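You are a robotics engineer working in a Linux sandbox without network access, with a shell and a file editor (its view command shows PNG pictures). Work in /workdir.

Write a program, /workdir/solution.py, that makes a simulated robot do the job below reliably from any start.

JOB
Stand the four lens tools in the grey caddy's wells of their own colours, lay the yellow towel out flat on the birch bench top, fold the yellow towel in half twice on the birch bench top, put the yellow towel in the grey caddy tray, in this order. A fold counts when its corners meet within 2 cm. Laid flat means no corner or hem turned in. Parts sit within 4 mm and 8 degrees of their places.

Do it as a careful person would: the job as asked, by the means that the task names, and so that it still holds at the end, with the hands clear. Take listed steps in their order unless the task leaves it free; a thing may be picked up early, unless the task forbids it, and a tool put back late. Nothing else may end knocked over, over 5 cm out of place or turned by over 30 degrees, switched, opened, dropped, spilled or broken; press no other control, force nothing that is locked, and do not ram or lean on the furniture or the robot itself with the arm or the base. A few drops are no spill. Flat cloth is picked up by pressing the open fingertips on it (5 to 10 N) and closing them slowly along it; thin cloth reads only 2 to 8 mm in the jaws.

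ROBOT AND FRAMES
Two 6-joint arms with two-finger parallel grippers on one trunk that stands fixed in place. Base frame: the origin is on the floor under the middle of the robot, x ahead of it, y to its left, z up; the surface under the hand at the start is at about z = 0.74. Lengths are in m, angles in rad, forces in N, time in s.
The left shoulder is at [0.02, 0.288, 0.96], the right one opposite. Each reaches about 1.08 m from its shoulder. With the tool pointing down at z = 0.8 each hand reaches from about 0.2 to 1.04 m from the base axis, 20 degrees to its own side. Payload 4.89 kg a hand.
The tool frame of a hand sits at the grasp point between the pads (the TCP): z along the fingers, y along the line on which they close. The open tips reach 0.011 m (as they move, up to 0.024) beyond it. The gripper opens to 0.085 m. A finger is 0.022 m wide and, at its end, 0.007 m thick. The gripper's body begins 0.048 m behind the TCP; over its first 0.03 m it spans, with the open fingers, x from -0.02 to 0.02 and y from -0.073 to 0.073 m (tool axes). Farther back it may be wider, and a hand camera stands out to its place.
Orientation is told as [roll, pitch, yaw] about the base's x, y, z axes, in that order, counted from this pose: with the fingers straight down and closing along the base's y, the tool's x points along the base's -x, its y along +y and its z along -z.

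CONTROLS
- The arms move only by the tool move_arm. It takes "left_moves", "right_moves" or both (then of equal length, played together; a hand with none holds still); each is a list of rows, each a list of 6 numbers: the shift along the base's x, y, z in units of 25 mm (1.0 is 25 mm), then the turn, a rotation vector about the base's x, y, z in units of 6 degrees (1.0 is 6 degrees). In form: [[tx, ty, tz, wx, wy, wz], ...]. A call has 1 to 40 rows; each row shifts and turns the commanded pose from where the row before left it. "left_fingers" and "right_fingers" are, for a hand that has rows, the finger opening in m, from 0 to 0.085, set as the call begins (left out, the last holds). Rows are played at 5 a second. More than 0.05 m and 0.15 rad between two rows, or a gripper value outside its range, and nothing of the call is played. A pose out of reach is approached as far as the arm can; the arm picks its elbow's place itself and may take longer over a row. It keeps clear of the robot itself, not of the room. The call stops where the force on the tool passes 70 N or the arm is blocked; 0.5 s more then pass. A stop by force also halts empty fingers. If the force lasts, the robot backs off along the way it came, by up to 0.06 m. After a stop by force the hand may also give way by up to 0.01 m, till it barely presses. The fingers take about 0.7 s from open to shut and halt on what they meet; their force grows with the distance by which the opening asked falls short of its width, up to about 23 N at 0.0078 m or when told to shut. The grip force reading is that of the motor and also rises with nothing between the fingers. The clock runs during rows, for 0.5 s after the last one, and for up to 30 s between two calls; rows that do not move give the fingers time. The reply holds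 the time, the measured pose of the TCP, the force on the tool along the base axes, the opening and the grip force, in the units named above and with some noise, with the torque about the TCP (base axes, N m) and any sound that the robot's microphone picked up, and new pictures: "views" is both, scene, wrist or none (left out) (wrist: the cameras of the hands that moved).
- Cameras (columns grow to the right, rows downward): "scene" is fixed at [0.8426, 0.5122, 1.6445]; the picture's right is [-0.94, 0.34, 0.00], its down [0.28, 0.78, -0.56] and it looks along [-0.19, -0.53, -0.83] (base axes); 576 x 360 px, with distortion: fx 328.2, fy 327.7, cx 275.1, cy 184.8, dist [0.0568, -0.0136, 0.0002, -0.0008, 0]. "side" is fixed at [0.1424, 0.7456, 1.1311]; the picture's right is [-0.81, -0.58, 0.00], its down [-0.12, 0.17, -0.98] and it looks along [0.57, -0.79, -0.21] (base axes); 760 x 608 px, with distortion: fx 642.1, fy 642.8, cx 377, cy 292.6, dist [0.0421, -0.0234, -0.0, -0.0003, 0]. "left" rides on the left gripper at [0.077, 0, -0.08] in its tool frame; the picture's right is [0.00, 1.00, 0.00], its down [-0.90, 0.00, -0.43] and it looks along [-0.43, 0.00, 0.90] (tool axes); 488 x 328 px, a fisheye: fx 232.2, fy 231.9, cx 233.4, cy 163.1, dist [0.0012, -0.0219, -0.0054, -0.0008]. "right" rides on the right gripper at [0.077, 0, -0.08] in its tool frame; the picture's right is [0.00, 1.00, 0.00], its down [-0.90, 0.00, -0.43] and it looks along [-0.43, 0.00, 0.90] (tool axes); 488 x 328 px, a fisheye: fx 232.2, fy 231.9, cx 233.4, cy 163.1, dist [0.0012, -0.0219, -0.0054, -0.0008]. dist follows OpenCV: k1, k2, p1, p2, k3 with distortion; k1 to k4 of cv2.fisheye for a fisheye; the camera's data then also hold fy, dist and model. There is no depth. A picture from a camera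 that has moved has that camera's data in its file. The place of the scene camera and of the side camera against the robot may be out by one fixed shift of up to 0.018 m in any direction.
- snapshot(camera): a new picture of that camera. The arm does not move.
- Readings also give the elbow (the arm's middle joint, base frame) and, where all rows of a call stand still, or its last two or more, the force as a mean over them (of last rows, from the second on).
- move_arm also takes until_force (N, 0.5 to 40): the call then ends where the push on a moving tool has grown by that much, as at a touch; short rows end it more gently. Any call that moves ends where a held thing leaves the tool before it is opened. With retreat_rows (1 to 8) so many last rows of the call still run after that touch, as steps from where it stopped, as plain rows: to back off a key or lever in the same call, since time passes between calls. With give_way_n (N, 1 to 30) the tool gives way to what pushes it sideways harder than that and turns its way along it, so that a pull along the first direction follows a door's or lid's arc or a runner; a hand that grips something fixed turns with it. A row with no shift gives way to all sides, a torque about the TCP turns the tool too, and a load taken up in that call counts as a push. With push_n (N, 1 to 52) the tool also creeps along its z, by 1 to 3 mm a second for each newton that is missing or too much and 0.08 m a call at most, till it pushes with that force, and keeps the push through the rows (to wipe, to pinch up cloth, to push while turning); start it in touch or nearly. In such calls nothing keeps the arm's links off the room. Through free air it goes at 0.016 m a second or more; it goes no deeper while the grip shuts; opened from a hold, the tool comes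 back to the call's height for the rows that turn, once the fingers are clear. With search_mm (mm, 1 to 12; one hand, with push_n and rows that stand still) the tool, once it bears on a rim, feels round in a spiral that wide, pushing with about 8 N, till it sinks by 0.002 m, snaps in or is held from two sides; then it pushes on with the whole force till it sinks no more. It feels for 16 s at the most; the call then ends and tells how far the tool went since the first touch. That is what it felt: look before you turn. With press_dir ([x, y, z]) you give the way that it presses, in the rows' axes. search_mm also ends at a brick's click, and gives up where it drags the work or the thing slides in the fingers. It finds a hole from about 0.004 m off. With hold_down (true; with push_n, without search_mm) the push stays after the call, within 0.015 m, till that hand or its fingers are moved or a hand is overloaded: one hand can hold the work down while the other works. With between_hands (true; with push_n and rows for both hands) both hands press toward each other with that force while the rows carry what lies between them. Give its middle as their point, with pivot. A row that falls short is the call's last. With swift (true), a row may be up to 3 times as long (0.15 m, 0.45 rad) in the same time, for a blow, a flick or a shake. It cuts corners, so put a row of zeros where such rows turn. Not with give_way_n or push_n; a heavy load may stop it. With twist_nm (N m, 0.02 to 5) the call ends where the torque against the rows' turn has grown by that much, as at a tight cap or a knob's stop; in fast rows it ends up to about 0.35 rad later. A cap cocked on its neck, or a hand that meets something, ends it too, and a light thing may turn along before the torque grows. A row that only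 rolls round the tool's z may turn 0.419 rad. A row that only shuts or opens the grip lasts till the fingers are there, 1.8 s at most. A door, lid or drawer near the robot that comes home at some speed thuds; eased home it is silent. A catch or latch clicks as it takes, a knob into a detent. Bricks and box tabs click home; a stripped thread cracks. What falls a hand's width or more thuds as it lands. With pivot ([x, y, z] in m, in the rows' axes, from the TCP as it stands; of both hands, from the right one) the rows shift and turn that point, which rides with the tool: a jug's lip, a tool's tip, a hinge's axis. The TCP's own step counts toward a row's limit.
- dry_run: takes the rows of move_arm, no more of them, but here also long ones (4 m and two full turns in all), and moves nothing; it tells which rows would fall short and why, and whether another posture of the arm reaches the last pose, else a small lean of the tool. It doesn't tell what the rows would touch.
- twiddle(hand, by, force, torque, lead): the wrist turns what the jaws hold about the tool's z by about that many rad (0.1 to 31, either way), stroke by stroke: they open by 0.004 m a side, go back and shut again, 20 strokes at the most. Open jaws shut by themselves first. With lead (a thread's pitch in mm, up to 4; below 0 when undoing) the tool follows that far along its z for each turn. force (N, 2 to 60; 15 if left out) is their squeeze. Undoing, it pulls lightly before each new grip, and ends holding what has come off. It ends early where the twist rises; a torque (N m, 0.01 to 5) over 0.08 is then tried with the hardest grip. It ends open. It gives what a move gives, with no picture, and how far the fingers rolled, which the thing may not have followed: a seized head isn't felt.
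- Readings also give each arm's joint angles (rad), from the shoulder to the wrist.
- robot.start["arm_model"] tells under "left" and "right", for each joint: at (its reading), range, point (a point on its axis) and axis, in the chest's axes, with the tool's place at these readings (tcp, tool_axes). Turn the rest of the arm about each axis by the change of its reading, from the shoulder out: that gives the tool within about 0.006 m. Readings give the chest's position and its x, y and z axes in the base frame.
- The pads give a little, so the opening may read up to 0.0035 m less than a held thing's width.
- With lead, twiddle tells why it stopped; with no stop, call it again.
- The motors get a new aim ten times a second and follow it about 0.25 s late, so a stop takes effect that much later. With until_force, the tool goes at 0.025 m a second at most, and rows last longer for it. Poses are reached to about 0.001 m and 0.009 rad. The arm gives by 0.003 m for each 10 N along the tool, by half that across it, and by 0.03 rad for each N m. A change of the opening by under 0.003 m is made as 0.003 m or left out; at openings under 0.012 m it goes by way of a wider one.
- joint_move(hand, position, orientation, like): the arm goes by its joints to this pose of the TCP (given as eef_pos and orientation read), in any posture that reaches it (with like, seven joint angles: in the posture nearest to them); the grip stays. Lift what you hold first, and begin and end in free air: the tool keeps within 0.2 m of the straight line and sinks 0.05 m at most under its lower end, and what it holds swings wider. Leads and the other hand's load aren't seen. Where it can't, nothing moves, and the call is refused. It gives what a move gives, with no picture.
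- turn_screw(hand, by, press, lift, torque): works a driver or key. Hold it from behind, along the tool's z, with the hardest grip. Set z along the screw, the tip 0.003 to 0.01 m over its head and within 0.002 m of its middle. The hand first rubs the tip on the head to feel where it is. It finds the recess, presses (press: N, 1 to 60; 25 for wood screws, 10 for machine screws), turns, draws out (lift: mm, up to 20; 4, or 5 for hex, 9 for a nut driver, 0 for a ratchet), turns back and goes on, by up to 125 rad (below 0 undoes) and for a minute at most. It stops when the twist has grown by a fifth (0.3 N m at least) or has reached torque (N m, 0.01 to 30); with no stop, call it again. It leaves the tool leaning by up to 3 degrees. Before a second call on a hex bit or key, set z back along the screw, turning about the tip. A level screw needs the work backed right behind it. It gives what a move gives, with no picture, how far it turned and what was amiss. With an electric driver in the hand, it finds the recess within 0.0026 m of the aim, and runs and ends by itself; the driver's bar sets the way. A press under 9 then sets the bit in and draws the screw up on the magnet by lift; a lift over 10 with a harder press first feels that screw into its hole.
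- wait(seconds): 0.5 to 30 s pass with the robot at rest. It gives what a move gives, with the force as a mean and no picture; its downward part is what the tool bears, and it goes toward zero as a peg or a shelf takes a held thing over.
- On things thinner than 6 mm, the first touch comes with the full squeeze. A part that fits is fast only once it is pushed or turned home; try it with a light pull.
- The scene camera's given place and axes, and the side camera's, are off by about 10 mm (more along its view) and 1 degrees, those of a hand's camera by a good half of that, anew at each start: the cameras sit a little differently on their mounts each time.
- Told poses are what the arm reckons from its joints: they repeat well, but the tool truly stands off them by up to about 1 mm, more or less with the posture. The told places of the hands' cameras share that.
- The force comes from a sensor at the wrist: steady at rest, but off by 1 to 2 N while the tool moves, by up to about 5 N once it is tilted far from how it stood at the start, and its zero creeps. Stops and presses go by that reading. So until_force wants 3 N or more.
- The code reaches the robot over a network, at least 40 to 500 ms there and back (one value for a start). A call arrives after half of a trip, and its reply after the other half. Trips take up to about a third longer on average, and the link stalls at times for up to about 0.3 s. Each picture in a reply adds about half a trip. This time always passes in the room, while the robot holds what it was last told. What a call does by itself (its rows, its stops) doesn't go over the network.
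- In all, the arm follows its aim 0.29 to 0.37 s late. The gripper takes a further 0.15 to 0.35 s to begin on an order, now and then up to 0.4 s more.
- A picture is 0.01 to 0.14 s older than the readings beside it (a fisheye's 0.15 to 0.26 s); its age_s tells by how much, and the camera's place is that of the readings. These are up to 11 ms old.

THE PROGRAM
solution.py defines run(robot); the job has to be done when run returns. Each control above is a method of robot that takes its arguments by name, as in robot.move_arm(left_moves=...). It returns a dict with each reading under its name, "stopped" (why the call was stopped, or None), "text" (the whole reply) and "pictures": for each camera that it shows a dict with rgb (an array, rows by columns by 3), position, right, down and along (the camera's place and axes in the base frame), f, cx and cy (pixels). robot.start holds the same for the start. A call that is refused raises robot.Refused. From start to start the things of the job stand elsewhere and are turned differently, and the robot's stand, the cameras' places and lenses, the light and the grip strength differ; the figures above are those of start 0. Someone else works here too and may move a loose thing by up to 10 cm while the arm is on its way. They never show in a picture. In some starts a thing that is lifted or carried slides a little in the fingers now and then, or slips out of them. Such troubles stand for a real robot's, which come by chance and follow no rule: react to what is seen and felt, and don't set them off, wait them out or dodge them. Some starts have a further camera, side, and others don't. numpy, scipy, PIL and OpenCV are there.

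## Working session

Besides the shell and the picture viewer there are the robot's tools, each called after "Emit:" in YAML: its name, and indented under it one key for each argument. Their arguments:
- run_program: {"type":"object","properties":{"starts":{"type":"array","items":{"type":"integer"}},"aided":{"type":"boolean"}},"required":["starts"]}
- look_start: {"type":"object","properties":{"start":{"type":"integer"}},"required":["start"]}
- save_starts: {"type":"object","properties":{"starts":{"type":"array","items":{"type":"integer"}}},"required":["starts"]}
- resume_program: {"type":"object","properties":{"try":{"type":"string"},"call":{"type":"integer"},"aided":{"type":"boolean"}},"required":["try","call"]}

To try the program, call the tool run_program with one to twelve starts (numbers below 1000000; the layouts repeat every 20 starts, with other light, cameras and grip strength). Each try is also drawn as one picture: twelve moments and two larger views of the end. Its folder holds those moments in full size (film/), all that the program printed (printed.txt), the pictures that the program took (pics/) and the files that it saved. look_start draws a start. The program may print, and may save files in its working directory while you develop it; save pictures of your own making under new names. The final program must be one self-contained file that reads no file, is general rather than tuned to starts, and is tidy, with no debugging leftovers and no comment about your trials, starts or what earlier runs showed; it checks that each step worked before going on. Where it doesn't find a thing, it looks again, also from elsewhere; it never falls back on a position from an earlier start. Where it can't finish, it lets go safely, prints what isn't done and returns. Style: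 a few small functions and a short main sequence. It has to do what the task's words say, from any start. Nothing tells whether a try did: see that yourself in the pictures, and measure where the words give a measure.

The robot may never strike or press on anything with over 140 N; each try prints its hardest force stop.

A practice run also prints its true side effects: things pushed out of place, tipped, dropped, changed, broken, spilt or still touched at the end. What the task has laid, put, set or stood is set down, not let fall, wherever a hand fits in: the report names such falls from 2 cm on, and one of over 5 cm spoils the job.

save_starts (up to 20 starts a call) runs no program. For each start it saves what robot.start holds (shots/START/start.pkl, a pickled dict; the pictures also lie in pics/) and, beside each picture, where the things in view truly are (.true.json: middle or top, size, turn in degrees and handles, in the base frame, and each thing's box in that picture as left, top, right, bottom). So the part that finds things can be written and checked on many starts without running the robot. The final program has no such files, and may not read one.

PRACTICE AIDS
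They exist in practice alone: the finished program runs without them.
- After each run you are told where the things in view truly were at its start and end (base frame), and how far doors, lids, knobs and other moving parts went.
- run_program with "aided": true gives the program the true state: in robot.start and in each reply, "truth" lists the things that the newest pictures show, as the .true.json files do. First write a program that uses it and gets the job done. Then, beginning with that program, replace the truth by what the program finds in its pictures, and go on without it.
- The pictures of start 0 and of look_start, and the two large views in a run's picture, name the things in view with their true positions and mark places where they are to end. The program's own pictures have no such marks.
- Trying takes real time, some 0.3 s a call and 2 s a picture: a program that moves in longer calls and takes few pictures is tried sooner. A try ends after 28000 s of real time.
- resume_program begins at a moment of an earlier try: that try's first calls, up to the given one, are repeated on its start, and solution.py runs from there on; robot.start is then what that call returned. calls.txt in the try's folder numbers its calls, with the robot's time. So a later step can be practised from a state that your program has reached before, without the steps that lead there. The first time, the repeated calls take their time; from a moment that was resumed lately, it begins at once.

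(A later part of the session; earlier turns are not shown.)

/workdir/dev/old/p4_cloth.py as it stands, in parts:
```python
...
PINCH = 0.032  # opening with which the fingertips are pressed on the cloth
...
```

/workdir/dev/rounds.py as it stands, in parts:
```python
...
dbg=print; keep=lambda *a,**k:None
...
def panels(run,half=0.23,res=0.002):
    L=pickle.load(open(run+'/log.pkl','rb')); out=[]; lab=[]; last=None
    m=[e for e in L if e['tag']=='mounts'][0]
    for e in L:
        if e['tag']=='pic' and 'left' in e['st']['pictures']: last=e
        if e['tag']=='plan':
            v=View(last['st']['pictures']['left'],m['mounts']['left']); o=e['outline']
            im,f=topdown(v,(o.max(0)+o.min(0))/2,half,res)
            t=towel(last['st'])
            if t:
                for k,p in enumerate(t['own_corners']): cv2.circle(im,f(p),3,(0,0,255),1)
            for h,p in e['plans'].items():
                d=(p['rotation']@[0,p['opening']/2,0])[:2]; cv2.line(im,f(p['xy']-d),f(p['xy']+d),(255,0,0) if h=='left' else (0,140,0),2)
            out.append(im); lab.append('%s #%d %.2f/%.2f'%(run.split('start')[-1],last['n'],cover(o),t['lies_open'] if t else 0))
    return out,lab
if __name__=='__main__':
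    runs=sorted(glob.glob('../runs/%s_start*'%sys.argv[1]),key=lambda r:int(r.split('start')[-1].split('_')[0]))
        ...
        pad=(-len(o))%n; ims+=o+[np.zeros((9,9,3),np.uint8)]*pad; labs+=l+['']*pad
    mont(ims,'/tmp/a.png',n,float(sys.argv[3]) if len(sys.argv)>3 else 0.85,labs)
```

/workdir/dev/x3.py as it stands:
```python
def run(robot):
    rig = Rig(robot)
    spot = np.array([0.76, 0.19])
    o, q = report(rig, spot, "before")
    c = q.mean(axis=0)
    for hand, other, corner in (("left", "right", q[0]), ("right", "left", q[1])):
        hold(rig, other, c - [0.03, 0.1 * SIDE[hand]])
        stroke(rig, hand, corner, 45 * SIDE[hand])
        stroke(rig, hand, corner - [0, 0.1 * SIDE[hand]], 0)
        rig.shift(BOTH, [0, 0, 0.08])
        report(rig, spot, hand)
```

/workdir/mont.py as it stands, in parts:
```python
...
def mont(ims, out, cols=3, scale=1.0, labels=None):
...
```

Emit:
resume_program:
  try: "005_start8"
  call: 96
  aided: true

```text
start 8: the program crashed; ended at 291 s after 19 calls; force stops 0; side effects: lens towel is still touched; picture: runs/020_start8/film.png
truly, at the start (base frame, m): blue spray bottle middle [0.616, -0.183, 0.787], turned 16.0 degrees; red blower middle [0.58, 0.147, 0.796], turned 15.0 degrees; green swab tube middle [0.636, -0.287, 0.78], turned -158.0 degrees; orange brush middle [0.598, -0.082, 0.781], turned -56.0 degrees; yellow towel middle [0.769, 0.212, 0.759], its own corners [[0.795, 0.225, 0.745], [0.88, 0.221, 0.757], [0.708, 0.121, 0.741], [0.648, 0.191, 0.741]], 26% lying open; birch bench top top [0.902, 0.35, 0.74], turned -90.0 degrees; grey caddy tray top [0.845, -0.15, 0.744], turned -90.0 degrees; grey caddy middle [0.817, -0.15, 0.753], turned -90.0 degrees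; teal t-shirt middle [0.792, 0.563, 0.784], its own corners (two of the hem, then the upper outer ends) [[0.698, 0.555, 0.743], [0.802, 0.581, 0.742], [0.711, 0.434, 0.752], [0.723, 0.622, 0.741]], the middle of its top edge [0.902, 0.531, 0.745], 12% lying open
truly, at the end (base frame, m): blue spray bottle middle [0.704, -0.067, 0.791], turned 16.0 degrees; red blower middle [0.705, -0.127, 0.8], turned -30.0 degrees; green swab tube middle [0.642, -0.171, 0.753], turned -147.0 degrees; orange brush middle [0.704, -0.237, 0.785], turned -63.0 degrees; yellow towel middle [0.788, 0.182, 0.741], its own corners [[0.947, 0.336, 0.741], [0.632, 0.341, 0.741], [0.633, 0.029, 0.744], [0.94, 0.035, 0.742]], 98% lying open; birch bench top top [0.902, 0.35, 0.74], turned -90.0 degrees; grey caddy tray top [0.845, -0.15, 0.744], turned -90.0 degrees; grey caddy middle [0.817, -0.15, 0.753], turned -90.0 degrees; teal t-shirt middle [0.792, 0.563, 0.784], its own corners (two of the hem, then the upper outer ends) [[0.698, 0.555, 0.743], [0.802, 0.581, 0.742], [0.711, 0.434, 0.752], [0.723, 0.622, 0.741]], the middle of its top edge [0.902, 0.531, 0.745], 12% lying open
Traceback (most recent call last):
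  File "solution.py", line 1046, in run
    _run(_Spy(robot))
    ~~~~^^^^^^^^^^^^^
  File "solution.py", line 1006, in run
    stroke(rig, hand, corner - [0, 0.1 * SIDE[hand]], 0)
    ~~~~~~^^^^^^^^^^^^^^^^^^^^^^^^^^^^^^^^^^^^^^^^^^^^^^
  File "solution.py", line 994, in stroke
    rig.move({hand: [tip_pose(xy - back * d, 0.05, R)]}, fingers=0.0)
                     ~~~~~~~~^^^^^^^^^^^^^^^^^^^^^^^^
  File "solution.py", line 675, in tip_pose
    return above(xy, height + 0.011 * abs(rotation[2, 0]) + 0.012 * abs(rotation[2, 1])) - 0.024 * rotation[:, 2], rotation
                                          ~~~~~~~~^^^^^^
TypeError: 'NoneType' object is not subscriptable
```

```bash
cd /workdir/dev; cat > last.sh <<'EOF'
#!/bin/bash
# last.sh: panels and reports of the newest run
cd /workdir/dev; r=$(ls -d ../runs/* | sort | tail -1); echo $r; grep -E "REPORT|PINCH|Error|stopped|FOLD|TRAY" $r/dbg.txt | cut -c1-${W:-200}
python3 - $r "$@" <<'PY'
import sys; r=sys.argv[1]; sys.argv=['x']+sys.argv[2:]
exec(open('rounds.py').read().split("if __name__")[0].replace("m=[e for e in L if e['tag']=='mounts'][0]","m=([e for e in L if e['tag']=='mounts']+[dict(mounts={'left':np.zeros(6)})])[0]"))
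o,l=panels(r,0.2,float(sys.argv[1]) if len(sys.argv)>1 else 0.0014); mont(o,'/tmp/a.png',min(len(o),5),1,l)
PY
EOF
chmod +x last.sh; ./last.sh
```

```text
../runs/020_start8
REPORT before 0.82 [300.0, 263.0, 297.0, 269.0] g 5 d39 z18 | g 4 d39 z16 | g 1 d10 z 4 | g 4 d15 z 1
REPORT left 0.92 [304.0, 294.0, 297.0, 302.0] g 1 d13 z 1 | g 7 d15 z 2 | g 1 d10 z 4 | g 3 d15 z 1
TypeError: 'NoneType' object is not subscriptable
```

View /tmp/a.png

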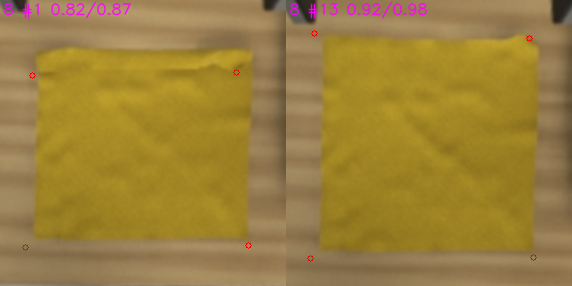

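```bash
cd /workdir/dev; ls; wc -l p*.py e6.py xc.py x3.py; cat mk.sh; cat p1_core.py p2_rig.py
```

```text
base.py
c1.py
c2.py
c3.py
c4.py
c5.py
cstat.py
dbg.py
e1.py
e2.py
e3.py
e4.py
e5.py
e6.py
inhand.py
last.sh
mk.sh
mock.py
old
p1_core.py
p2_rig.py
p3_tools.py
p4_cloth.py
pstat.py
rounds.py
rstat.py
show.py
t1.py
t2.py
t3.py
x1.py
x2.py
x3.py
xb.py
xc.py
zoom.py
  183 p1_core.py
   98 p2_rig.py
  275 p3_tools.py
  418 p4_cloth.py
   29 pstat.py
   37 e6.py
   23 xc.py
   11 x3.py
 1074 total
#!/bin/bash
cd /workdir/dev; cat p1_core.py p2_rig.py p3_tools.py p4_cloth.py "$@" dbg.py > ../solution.py; python3 -m pyflakes ../solution.py 2>/dev/null || python3 -m py_compile ../solution.py
"""Stow four lens tools in the caddy, spread the towel, fold it twice and lay it in the tray."""
import collections
import functools
import itertools

import cv2
import numpy as np
from scipy.optimize import least_squares
from scipy.spatial.transform import Rotation

TABLE = 0.74
DOWN = np.diag([-1.0, 1.0, -1.0])
SIDE = {"left": 1, "right": -1}
BOTH = ("left", "right")
CAMERA = np.array([0.077, 0, -0.08])  # in the tool frame
TRAVEL = 0.16  # height of the TCP at which the fingers pass over everything on the bench

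# Profiles are (height, radius) in mm, the first `coloured` points of them in the tool's colour.
Tool = collections.namedtuple("Tool", "name profile coloured grip_height grip_width well_offset well_radius")
TOOLS = {
    "orange": Tool("orange brush", [(0, 10), (48, 10), (53, 6), (60, 5.5), (75, 7.5), (82, 6.5)],
                   3, 0.055, 0.020, -0.088, 14.5),
    "green": Tool("green swab tube", [(0, 13), (65, 13), (66, 13.5), (80, 13.5)], 2, 0.062, 0.027, -0.0362, 17.5),
    "blue": Tool("blue spray bottle", [(0, 16), (62, 16), (72, 9), (82, 9), (83, 6), (95, 6)],
                 3, 0.060, 0.032, 0.084, 20.5),
    "red": Tool("red blower", [(0, 20), (20, 20), (40, 23), (55, 20.5), (66, 15), (75, 7), (77, 5), (112, 2)],
                6, 0.067, 0.046, 0.024, 25),
}
WELL_FLOOR, WELL_RIM = 0.003, 0.0265
TRAY_OFFSET = 0.142  # from the row of wells to the middle of the tray
TOWEL = 0.312


class GiveUp(Exception):
    """A step cannot be finished."""


def unit(v):
    return np.asarray(v, float) / max(np.linalg.norm(v), 1e-9)


def turn(axis, degrees):
    return Rotation.from_rotvec(unit(axis) * np.radians(degrees)).as_matrix()


def direction(degrees):
    return np.array([np.cos(np.radians(degrees)), np.sin(np.radians(degrees))])


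def wrap(degrees, middle=0):
    return (degrees - middle + 180) % 360 - 180 + middle


def heading(v):
    return np.degrees(np.arctan2(v[1], v[0]))


def above(xy, height):
    return np.insert(np.asarray(xy, float)[..., :2], 2, TABLE + height, axis=-1)


def upright(yaw=0.0):
    return turn([0, 0, 1], yaw) @ DOWN


def yaw_of(rotation):
    return heading([rotation[1, 1], -rotation[0, 1]])


# ---------------------------------------------------------------- cameras

def balanced(rgb):
    """The picture's colours, scaled so that the birch top has its usual tint and a green of 1."""
    rgb = cv2.GaussianBlur(rgb.astype(np.float32), (0, 0), 0.6) + 4
    warm, yellow = np.log(rgb[..., 0] / rgb[..., 1]), np.log(rgb[..., 1] / rgb[..., 2])
    wood = (abs(warm - 0.19) < 0.14) & (abs(yellow - 0.38) < 0.18) & (rgb[..., 1] > 50)
    if wood.sum() < 500:
        return rgb / 160
    tint = np.exp([np.median(warm[wood]) - 0.19, 0, 0.38 - np.median(yellow[wood])])
    return rgb / (tint * np.median(rgb[..., 1][wood])).astype(np.float32)


def colour_mask(rgb, colour):
    r, g, b = rgb[..., 0], rgb[..., 1], rgb[..., 2]
    tests = {
        "red": lambda: (r > 1.7 * g) & (g - b < 0.25 * (r - b)) & (r - g > 0.1),
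        "orange": lambda: (r > 1.5 * g) & (g - b > 0.27 * (r - b)) & (r > 2.7 * b) & (r - g > 0.15),
        "green": lambda: (g > 1.2 * r) & (g > 1.2 * b) & (g - r > 0.05),
        "blue": lambda: (b > 1.5 * r) & (b > 1.2 * g) & (b - r > 0.1),
        "yellow": lambda: (g > 1.9 * b) & (r > g) & (r < 1.4 * g) & (g > 0.15),
        "wood": lambda: (r > 1.08 * g) & (r < 1.4 * g) & (g > 1.25 * b) & (g < 1.9 * b) & (g > 0.3),
    }
    return tests[colour]().astype(np.uint8)


def sample(image, pixels):
    flat = np.asarray(pixels, np.float32).reshape(-1, pixels.shape[-2], 2)
    values = cv2.remap(image, flat, None, cv2.INTER_LINEAR)
    return values.reshape(pixels.shape[:-1] + image.shape[2:])


class View:
    """A hand camera's picture, its told place corrected by the mount's error."""

    def __init__(self, picture, mount):
        self.picture = picture
        told = np.array([picture[k] for k in ("right", "down", "along")], float)
        self.axes = Rotation.from_rotvec(mount[:3]).as_matrix() @ told
        self.place = np.array(picture["position"], float) + told.T @ mount[3:]
        self.lens = np.array([[picture["f"], 0, picture["cx"]], [0, picture["fy"], picture["cy"]], [0, 0, 1]])
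        self.dist = np.array(picture["dist"], float)

    def rgb(self):
        return balanced(self.picture["rgb"])

    def clear(self):
        """Where nothing but wood or the towel shows."""
        mask = colour_mask(self.rgb, "wood") | colour_mask(self.rgb, "yellow")
        return cv2.morphologyEx(mask, cv2.MORPH_CLOSE, np.ones((7, 7)))

    def mask(self, colour):
        return cv2.GaussianBlur(colour_mask(self.rgb, colour).astype(np.float32), (0, 0), 0.6)

    def project(self, points):
        local = (np.asarray(points, float) - self.place) @ self.axes.T
        radial = np.maximum(np.hypot(local[..., 0], local[..., 1]), 1e-9)
        angle = np.arctan2(radial, local[..., 2])
        bent = np.where(angle < 1.2, angle * np.polyval([*self.dist[::-1], 1], angle ** 2), 9)
        return local[..., :2] * (bent / radial)[..., None] * self.lens.diagonal()[:2] + self.lens[:2, 2]

    def rays(self, pixels):
        flat = cv2.fisheye.undistortPoints(np.asarray(pixels, float).reshape(-1, 1, 2), self.lens, self.dist)[:, 0]
        return np.c_[flat, np.ones(len(flat))] @ self.axes

    def hit(self, pixels, height):
        rays = self.rays(pixels)
        return self.place[:2] + rays[:, :2] * ((TABLE + height - self.place[2]) / rays[:, 2:])

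    def blobs(self, colour, height):
        """Where patches of a colour would lie if they were at this height."""
        _, _, stats, centres = cv2.connectedComponentsWithStats(colour_mask(self.rgb, colour))
        centres = centres[1:][stats[1:, 4] >= 20]
        return [xy for xy in (self.hit(centres, height) if len(centres) else [])
                if np.linalg.norm(xy - self.place[:2]) < 1.6 * (self.place[2] - TABLE)]


def silhouette(view, profile, xy):
    """Points on the outline of an upright round thing, and the outward direction at each in the picture."""
    profile = np.array(profile) / 1000
    heights = np.linspace(profile[0, 0], profile[-1, 0], 30)
    radii = np.interp(heights, *profile.T)
    angles = np.linspace(0, 2 * np.pi, 96, endpoint=False)
    outward = np.tile(np.c_[np.cos(angles), np.sin(angles), 0 * angles], (len(heights), 1))
    points = above(xy, 0) + outward * np.repeat(radii, 96)[:, None] + np.outer(np.repeat(heights, 96), [0, 0, 1])
    rays = points - view.place
    passing = view.place[:2] + rays[:, None, :2] * ((TABLE + heights - view.place[2]) / rays[:, 2:])[..., None]
    free = np.flatnonzero((np.linalg.norm(passing - xy, axis=2) - radii).min(axis=1) > -0.00003)
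    free = free[np.unique(np.round(view.project(points[free]) / 2), axis=0, return_index=True)[1]]
    normals = view.project(points[free] + 0.001 * outward[free]) - view.project(points[free])
    return points[free], normals / (np.linalg.norm(normals, axis=1, keepdims=True) + 1e-9)


def slide(view, image, points, normals, span, step, merit):
    """The shift over the bench at which the image differs most between an outline's inside and outside."""
    steps = np.arange(-span, span + step / 2, step)
    shifts = np.array([(x, y, 0) for x in steps for y in steps])
    pixels = view.project(points + shifts[:, None])
    scores = merit(sample(image, pixels - normals) - sample(image, pixels + normals)).mean(axis=1)
    return shifts[scores.argmax(), :2], float(scores.max())


def locate(view, colour, profile, xy, span, coloured=None):
    """A round thing's place near xy, and the share of its coloured outline that shows."""
    points, normals = silhouette(view, coloured or profile, xy)
    shift, share = slide(view, view.mask(colour), points, 2 * normals, span, 0.0012, lambda d: d)
    image = np.sqrt(view.rgb)
    image -= 0.7 * image.mean(axis=2, keepdims=True)
    for span, step in ((0.003, 0.0005), (0.0006, 0.00015)):
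        shift += slide(view, image, *silhouette(view, profile, xy + shift), span, step,
                       lambda d: np.linalg.norm(d, axis=-1) ** 0.5)[0]
    return xy + shift, share


# ---------------------------------------------------------------- arms

def shoulder(hand):
    return np.array([0.06, 0.42 * SIDE[hand], 0.96])


def wrist_joints(hand, position, rotation):
    """The middles of the arm's last three joints, from the hand backward."""
    last = position - 0.242 * rotation[:, 2]
    reach = (last - shoulder(hand))[:2]
    azimuth = heading(reach) + SIDE[hand] * np.degrees(np.arcsin(0.134 / max(np.linalg.norm(reach), 0.135)))
    normal = np.r_[direction(azimuth + 90), 0]
    middle = last - 0.1 * unit(np.cross(rotation[:, 2], normal))
    return [last, middle, middle + SIDE[hand] * 0.134 * normal]


def in_reach(hand, position, rotation):
    return np.linalg.norm(wrist_joints(hand, position, rotation)[-1] - shoulder(hand)) < 0.805


def arms_apart(poses):
    """Whether the two hands, their cameras and their wrists keep clear of each other."""
    left, right = ([p - 0.07 * r[:, 2], p + r @ CAMERA, *wrist_joints(h, p, r)] for h, (p, r) in poses.items())
    return min(np.linalg.norm(a - b) for a in left for b in right) > 0.15


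def leaned(hand, position, rotation, outward=None):
    """The pose, with the fingers pointed away from the shoulder as far as reaching it needs."""
    outward = position - shoulder(hand) if outward is None else outward
    for tilt in range(0, 75, 3):
        tilted = turn([outward[1], -outward[0], 0], tilt) @ rotation
        if in_reach(hand, position, tilted):
            break
    return position, tilted


class Rig:
    """The robot, moved by poses in the base frame, and what it last reported."""

    def __init__(self, robot):
        self.robot, self.state = robot, robot.start
        self.mounts = {hand: np.zeros(6) for hand in SIDE}

    def pose(self, hand):
        rotation = Rotation.from_euler("xyz", self.state[f"{hand}_orientation"]).as_matrix() @ DOWN
        return np.array(self.state[f"{hand}_eef_pos"], float), rotation

    def width(self, hand):
        return self.state[f"{hand}_gripper_width"]

    def holding(self, hand):
        return self.width(hand) > 0.001 and self.state[f"{hand}_gripper_force"] > 8

    def rows(self, paths, step, spin):
        now, rows = {hand: self.pose(hand) for hand in paths}, {hand: [] for hand in paths}
        for goals in zip(*paths.values()):
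            goals = dict(zip(paths, goals))
            shifts = {h: goals[h][0] - now[h][0] for h in paths}
            turns = {h: Rotation.from_matrix(goals[h][1] @ now[h][1].T).as_rotvec(degrees=True) for h in paths}
            count = int(max(max(np.linalg.norm(shifts[h]) / step, np.linalg.norm(turns[h]) / spin) for h in paths)) + 1
            for hand in paths:
                rows[hand] += [np.r_[shifts[hand] / 0.025, turns[hand] / 6] / count] * count
            now = goals
        return {hand: np.array(rows[hand]).tolist() for hand in paths}

    def play(self, rows, fingers=None, **options):
        if fingers is not None:
            options.update({f"{h}_fingers": float(fingers[h] if isinstance(fingers, dict) else fingers) for h in rows})
        self.state = self.robot.move_arm(**{f"{hand}_moves": rows[hand] for hand in rows}, **options)

    def move(self, paths, step=0.045, spin=8.2, rest=0, views="none", **options):
        """Lead each hand through its list of poses; tell whether all got to the last one."""
        rows = {hand: r + [[0] * 6] * rest for hand, r in self.rows(paths, step, spin).items()}
        count = len(next(iter(rows.values())))
        for first in range(0, count, 40):
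            self.play({hand: r[first:first + 40] for hand, r in rows.items()},
                      views=views if first + 40 >= count else "none", **options)
            if self.state["stopped"]:
                return False
        return all(np.linalg.norm(self.pose(hand)[0] - path[-1][0]) < 0.008 for hand, path in paths.items())

    def shift(self, hands, offset, **options):
        return self.move({hand: [(self.pose(hand)[0] + offset, self.pose(hand)[1])] for hand in hands}, **options)

    def grip(self, hands, opening, rows=1, **options):
        self.play({hand: [[0] * 6] * rows for hand in hands}, fingers=opening, **options)

    def view(self, hand):
        pictures = self.state.get("pictures") or {}
        if hand not in pictures:
            pictures = self.robot.snapshot(camera=hand)["pictures"]
        return View(pictures[hand], self.mounts[hand])

    def look(self, hand, *path, **options):
        self.move({hand: list(path)}, rest=2, views="wrist", **options)
        return self.view(hand)
```

```bash
cd /workdir/dev; cat p3_tools.py
```

```text
# ---------------------------------------------------------------- caddy

def well_place(caddy, colour):
    """The caddy is (x, y, angle): the middle of its row of wells and the direction toward its tray."""
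    return caddy[:2] + TOOLS[colour].well_offset * np.array([-np.sin(caddy[2]), np.cos(caddy[2])])


class Bench:
    """What was last seen on the bench: the caddy, the tools in and out of it, and the free work spot."""

    def __init__(self, caddy):
        self.caddy, self.stowed, self.loose, self.spot = caddy, set(), {}, caddy[:2] + [0.055, 0.34]

    def places(self):
        return {**self.loose, **{colour: well_place(self.caddy, colour) for colour in self.stowed}}

    def tray(self):
        angle = np.degrees(self.caddy[2])
        return self.caddy[:2] + TRAY_OFFSET * direction(angle), angle


def see_well(view, colour, xy, span):
    radius = TOOLS[colour].well_radius
    return locate(view, colour, [(1000 * WELL_FLOOR, radius), (1000 * WELL_RIM, radius)], xy, span)


def foot_height(view, colour, xy, expected):
    """The height of the foot of a tool upright over xy, from where its colour ends; nan if it does not show."""
    top, radius = np.array(TOOLS[colour].profile[TOOLS[colour].coloured - 1]) / 1000
    heights = expected + np.arange(0.036, -0.046, -0.001)
    line = np.array([above(xy + radius * unit(view.place[:2] - xy), height + top) for height in heights])
    steps = np.correlate(sample(view.mask(colour), view.project(line)), np.r_[np.full(25, -1 / 25), np.full(7, 1 / 7)])
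    return heights[24 + steps.argmax()] if steps.max() > 0.6 else np.nan


def match_caddy(view):
    """The caddy's pose from at least three coloured patches spaced like its wells."""
    blobs = {colour: view.blobs(colour, 0.018) for colour in TOOLS}
    best, best_score = None, 2.0
    for a, b in itertools.combinations(TOOLS, 2):
        apart = TOOLS[b].well_offset - TOOLS[a].well_offset
        for p, q in itertools.product(blobs[a], blobs[b]):
            if abs(np.linalg.norm(q - p) / abs(apart) - 1) < 0.15:
                along = unit((q - p) / apart)
                caddy = np.r_[p - TOOLS[a].well_offset * along, np.arctan2(-along[0], along[1])]
                misses = [min([np.linalg.norm(xy - well_place(caddy, c)) for xy in blobs[c]] + [1]) for c in TOOLS]
                score = sum(max(0, 1 - miss / 0.015) for miss in misses)
                if score > best_score:
                    best, best_score = caddy, score
    return best


def find_caddy(rig, *first):
    for xy in (*first, (0.68, -0.25), (0.78, -0.3), (0.6, -0.1), (0.6, -0.45), (0.75, -0.05), (0.5, -0.25)):
        caddy = match_caddy(rig.look("right", leaned("right", above(xy, 0.24), upright())))
        if caddy is not None:
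            return caddy
    raise GiveUp("the caddy was not found")


def calibrate(rig, hand, caddy, stations):
    """Fit the hand camera's mount and the caddy's pose to views of the empty wells; tell if they agree."""
    pictures = [rig.look(hand, leaned(hand, above(caddy[:2] + offset, height), upright(yaw))).picture
                for offset, height, yaw in stations]

    def misfit(x):
        views = [View(picture, x[:6]) for picture in pictures]
        errors = [views[i].project(above(well_place(x[6:], colour), 0.016)) - pixel for i, colour, pixel in seen]
        return np.r_[np.ravel(errors), 20 * x[:3], 30 * x[3:6], (1 if hand == "right" else 1000) * (x[6:] - caddy)]

    fit = np.r_[rig.mounts[hand], caddy]
    for span in (0.028, 0.004):
        seen = []
        for (i, picture), colour in itertools.product(enumerate(pictures), TOOLS):
            view = View(picture, fit[:6])
            xy, share = see_well(view, colour, well_place(fit[6:], colour), span)
            if share > 0.7:
                seen.append((i, colour, view.project(above(xy, 0.016))))
        fit = least_squares(misfit, fit, loss="soft_l1" if span > 0.01 else "cauchy", f_scale=0.5, x_scale=0.01).x
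    dbg("calibrated", hand, len(seen), fit, np.median(abs(misfit(fit)[:-9])), abs(misfit(fit)[:-9]).max())  #D
    if len({i for i, _, _ in seen}) < len(stations) or np.median(abs(misfit(fit))) > 0.5:
        return None
    rig.mounts[hand] = fit[:6]
    return fit[6:]


def survey(rig):
    """Find the caddy and calibrate both hand cameras on its wells."""
    for _ in range(4):
        caddy = calibrate(rig, "right", find_caddy(rig), [((0.06, 0), 0.14, 0), ((0, 0.02), 0.16, -70),
                                                          ((0.05, 0), 0.25, 0), ((0, -0.02), 0.16, 80)])
        if caddy is not None:
            park(rig, "right")
            agreed = calibrate(rig, "left", caddy, [((0.06, 0.14), 0.22, 0), ((0.02, 0.1), 0.15, -45),
                                                    ((0.02, 0.08), 0.16, -100)])
            park(rig, "left")
            if agreed is not None:
                return Bench(caddy)
    raise GiveUp("the caddy's wells were not seen clearly")


def inspect_caddy(rig, bench):
    """Look again where the caddy stands and which tools are down in their wells."""
    rough = find_caddy(rig, bench.caddy[:2] + [0.06, 0])
    view = rig.look("right", (above(rough[:2] - [0.05, 0], TRAVEL), upright()))
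    seen = {colour: see_well(view, colour, well_place(rough, colour), 0.02)[0] for colour in TOOLS}
    fit = least_squares(lambda caddy: np.ravel([well_place(caddy, c) - xy for c, xy in seen.items()]), rough,
                        loss="soft_l1", f_scale=0.0005).x
    dbg("inspect", rough - bench.caddy, fit - bench.caddy)  #D
    bench.caddy = fit
    feet = {colour: foot_height(view, colour, well_place(fit, colour), 0.008) for colour in TOOLS}
    dbg("   feet", np.array(list(feet.values())))  #D
    bench.stowed = {colour for colour, foot in feet.items() if abs(foot - WELL_FLOOR) < 0.011}


def park(rig, hand):
    here, rotation = rig.pose(hand)
    path = [leaned(hand, above(here, TRAVEL), rotation)] if here[2] < TABLE + TRAVEL - 0.01 else []
    rig.move({hand: path + [(above([0.5, 0.48 * SIDE[hand]], 0.27), upright())]})


# ---------------------------------------------------------------- lens tools

@functools.cache
def hand_points(opening):
    """Points on the fingers, the gripper's body and the camera, in the tool frame."""
    half = opening / 2
    boxes = [((-0.011, 0.011), (half, half + 0.009), (0.0, 0.024)), ((-0.011, 0.011), (half, half + 0.015), (-0.02, 0.0)),
             ((-0.018, 0.018), (half, half + 0.032), (-0.05, -0.02)), ((-0.02, 0.02), (0, 0.068), (-0.078, -0.048)),
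             ((-0.055, 0.1), (0, 0.02), (-0.1, -0.072)), ((-0.04, 0.04), (0, 0.045), (-0.12, -0.078))]
    points = np.vstack([list(itertools.product(*[np.linspace(a, b, int((b - a) / 0.008) + 2) for a, b in box]))
                        for box in boxes])
    return np.vstack([points, points * [1, -1, 1]])


def clearance(points, places):
    """The least distance from any of the points to the tools standing at these places."""
    least = 0.1
    for colour, xy in places.items():
        profile = np.array(TOOLS[colour].profile) / 1000 + [WELL_FLOOR, 0]
        heights = points[:, 2] - TABLE
        aside = np.linalg.norm(points[:, :2] - xy, axis=1) - np.interp(heights, *profile.T)
        least = min(least, np.hypot(np.maximum(aside, 0), np.maximum(heights - profile[-1, 0], 0)).min())
    return least


def free_yaw(position, opening, others, liked):
    """The turn of the hand, near the one liked, that keeps it clear of the other tools on its way down."""
    points = hand_points(opening)
    return max(range(-105, 121, 15), key=lambda yaw: min(
        clearance(points @ upright(yaw).T + position, others), 0.012) - 0.00002 * abs(yaw - liked))


def see_tool(view, colour, xy, span):
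    tool = TOOLS[colour]
    return locate(view, colour, tool.profile, xy, span, tool.profile[:tool.coloured])


def spot_tool(view, colour, caddy):
    """The best sighting of a tool anywhere but at its well: (place, share of its outline seen)."""
    well = view.hit(view.project(above(well_place(caddy, colour), 0.016)), 0.035)[0]
    sightings = [see_tool(view, colour, xy, 0.022) for xy in view.blobs(colour, 0.035) if np.linalg.norm(xy - well) > 0.02]
    sightings = [s for s in sightings if np.linalg.norm(s[0] - well_place(caddy, colour)) > 0.025]
    return max(sightings, key=lambda s: s[1], default=(None, 0))


def find_tools(rig, bench):
    """Look round the caddy for the tools that are not in it."""
    best = {colour: (None, 0.25) for colour in TOOLS if colour not in bench.stowed}
    for i, offset in enumerate(((-0.1, -0.08), (-0.1, 0.12), (-0.1, 0.3), (0.08, 0.2), (0.08, -0.05), (-0.05, -0.2))):
        view = rig.look("right", leaned("right", above(bench.caddy[:2] + offset, 0.2), upright()))
        best = {colour: max(best[colour], spot_tool(view, colour, bench.caddy), key=lambda s: s[1]) for colour in best}
        if i > 0 and all(xy is not None for xy, _ in best.values()):
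            break
    dbg("tools", best)  #D
    bench.loose = {colour: xy for colour, (xy, _) in best.items() if xy is not None}


def anything_moved(view, bench):
    sightings = {colour: spot_tool(view, colour, bench.caddy) for colour in bench.loose}
    return any(share > 0.4 and np.linalg.norm(xy - bench.loose[c]) > 0.015 for c, (xy, share) in sightings.items())


def release_tool(rig, colour):
    rig.grip(["right"], TOOLS[colour].grip_width + 0.014)
    position, rotation = rig.pose("right")
    rig.move({"right": [(above(position, max(TRAVEL, position[2] - TABLE)), rotation)]})


def pick_tool(rig, bench, colour):
    """Take the tool from above; tell whether it is in the hand."""
    tool, xy = TOOLS[colour], bench.loose.pop(colour)
    opening = tool.grip_width + 0.016
    rotation = upright(free_yaw(above(xy, tool.grip_height), opening, bench.places(), 0))
    view = rig.look("right", (above(xy, TRAVEL - 0.015), rotation), fingers=opening)
    xy, share = see_tool(view, colour, xy, 0.012)
    dbg("pick", colour, yaw_of(rotation), xy, share, anything_moved(view, bench))  #D
    if share < 0.17 or anything_moved(view, bench):
        return False
    rig.move({"right": [(above(xy, TRAVEL - 0.02), rotation)]})
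    if rig.move({"right": [(above(xy, tool.grip_height), rotation)]}, step=0.005, until_force=6):
        rig.grip(["right"], 0.0, views="wrist")
        if abs(rig.width("right") - tool.grip_width) < 0.008:
            return True
    release_tool(rig, colour)
    return False


def carry_tool(rig, colour, goal, yaw, others):
    """Carry the tool over the others, with room for it to slide in the fingers; return the view from there."""
    tool, (here, rotation) = TOOLS[colour], rig.pose("right")
    rings = [(r / 1000 * np.cos(a), r / 1000 * np.sin(a), tool.grip_height - z / 1000 + slide)
             for z, r in tool.profile for a in np.arange(0, 6.28, 0.4) for slide in (0, 0.015, 0.03)]
    points = np.vstack([hand_points(tool.grip_width), rings])
    for height in tool.grip_height + np.arange(0.062, 0.16, 0.012):
        if all(clearance(points @ upright(angle).T + above(xy, height), others) > 0.006
               for *xy, angle in np.linspace([*here[:2], yaw_of(rotation)], [*goal, yaw], 25)):
            break
    dbg("carry", colour, yaw, height - tool.grip_height)  #D
    rig.move({"right": [(above(here, height), rotation)]}, step=0.03)
    return rig.look("right", (above(goal, height), upright(yaw)), step=0.03)


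def touch_down(rig, colour, xy):
    """Lower the held tool over xy until it touches; return the height of its foot."""
    here, rotation = rig.pose("right")
    rotation, grip_height = upright(yaw_of(rotation)), TOOLS[colour].grip_height
    rig.move({"right": [(above(xy, here[2] - TABLE), rotation)]}, step=0.02)
    rig.move({"right": [(above(xy, grip_height - 0.003), rotation)]}, step=0.0045, until_force=4, views="wrist")
    expected = rig.pose("right")[0][2] - TABLE - grip_height
    seen = foot_height(rig.view("right"), colour, xy, expected)
    dbg("   touch", expected, seen)  #D
    return np.fmin(seen, expected)


def lower_into(rig, colour, well):
    """Lower the held tool into its well, feeling round for the opening where its foot meets the rim."""
    axes = rig.pose("right")[1][:2, :2]
    for offset in sorted(itertools.product(range(-2, 3), range(-1, 2)), key=lambda o: (o[0] - 0.1) ** 2 + 3 * o[1] ** 2):
        if not rig.holding("right"):
            return False
        if touch_down(rig, colour, well + 0.002 * axes @ offset) < WELL_RIM / 2:
            return True
        rig.shift(["right"], [0, 0, 0.004])
    return False


def place_tool(rig, bench, colour):
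    """Stand the held tool in its well, or else back where it was; tell whether it is in the well."""
    (origin, rotation), well = rig.pose("right"), well_place(bench.caddy, colour)
    tool = TOOLS[colour]
    yaw = free_yaw(above(well, tool.grip_height + WELL_FLOOR), tool.grip_width + 0.014, bench.places(), yaw_of(rotation))
    xy, share = see_well(carry_tool(rig, colour, well + 0.035 * direction(yaw), yaw, bench.places()), colour, well, 0.012)
    dbg("   well", xy - well, share)  #D
    if share > 0.7 and lower_into(rig, colour, xy):
        bench.stowed.add(colour)
    elif rig.holding("right"):
        carry_tool(rig, colour, origin[:2], yaw_of(rotation), bench.places())
        touch_down(rig, colour, origin[:2])
    release_tool(rig, colour)
    return colour in bench.stowed


def stow_tools(rig, bench):
    for _ in range(8):
        find_tools(rig, bench)
        for colour in list(bench.loose):
            if not (pick_tool(rig, bench, colour) and place_tool(rig, bench, colour)):
                break
        inspect_caddy(rig, bench)
        if len(bench.stowed) == len(TOOLS):
            return
    raise GiveUp("not in its well: " + ", ".join(TOOLS[c].name for c in TOOLS if c not in bench.stowed))
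```

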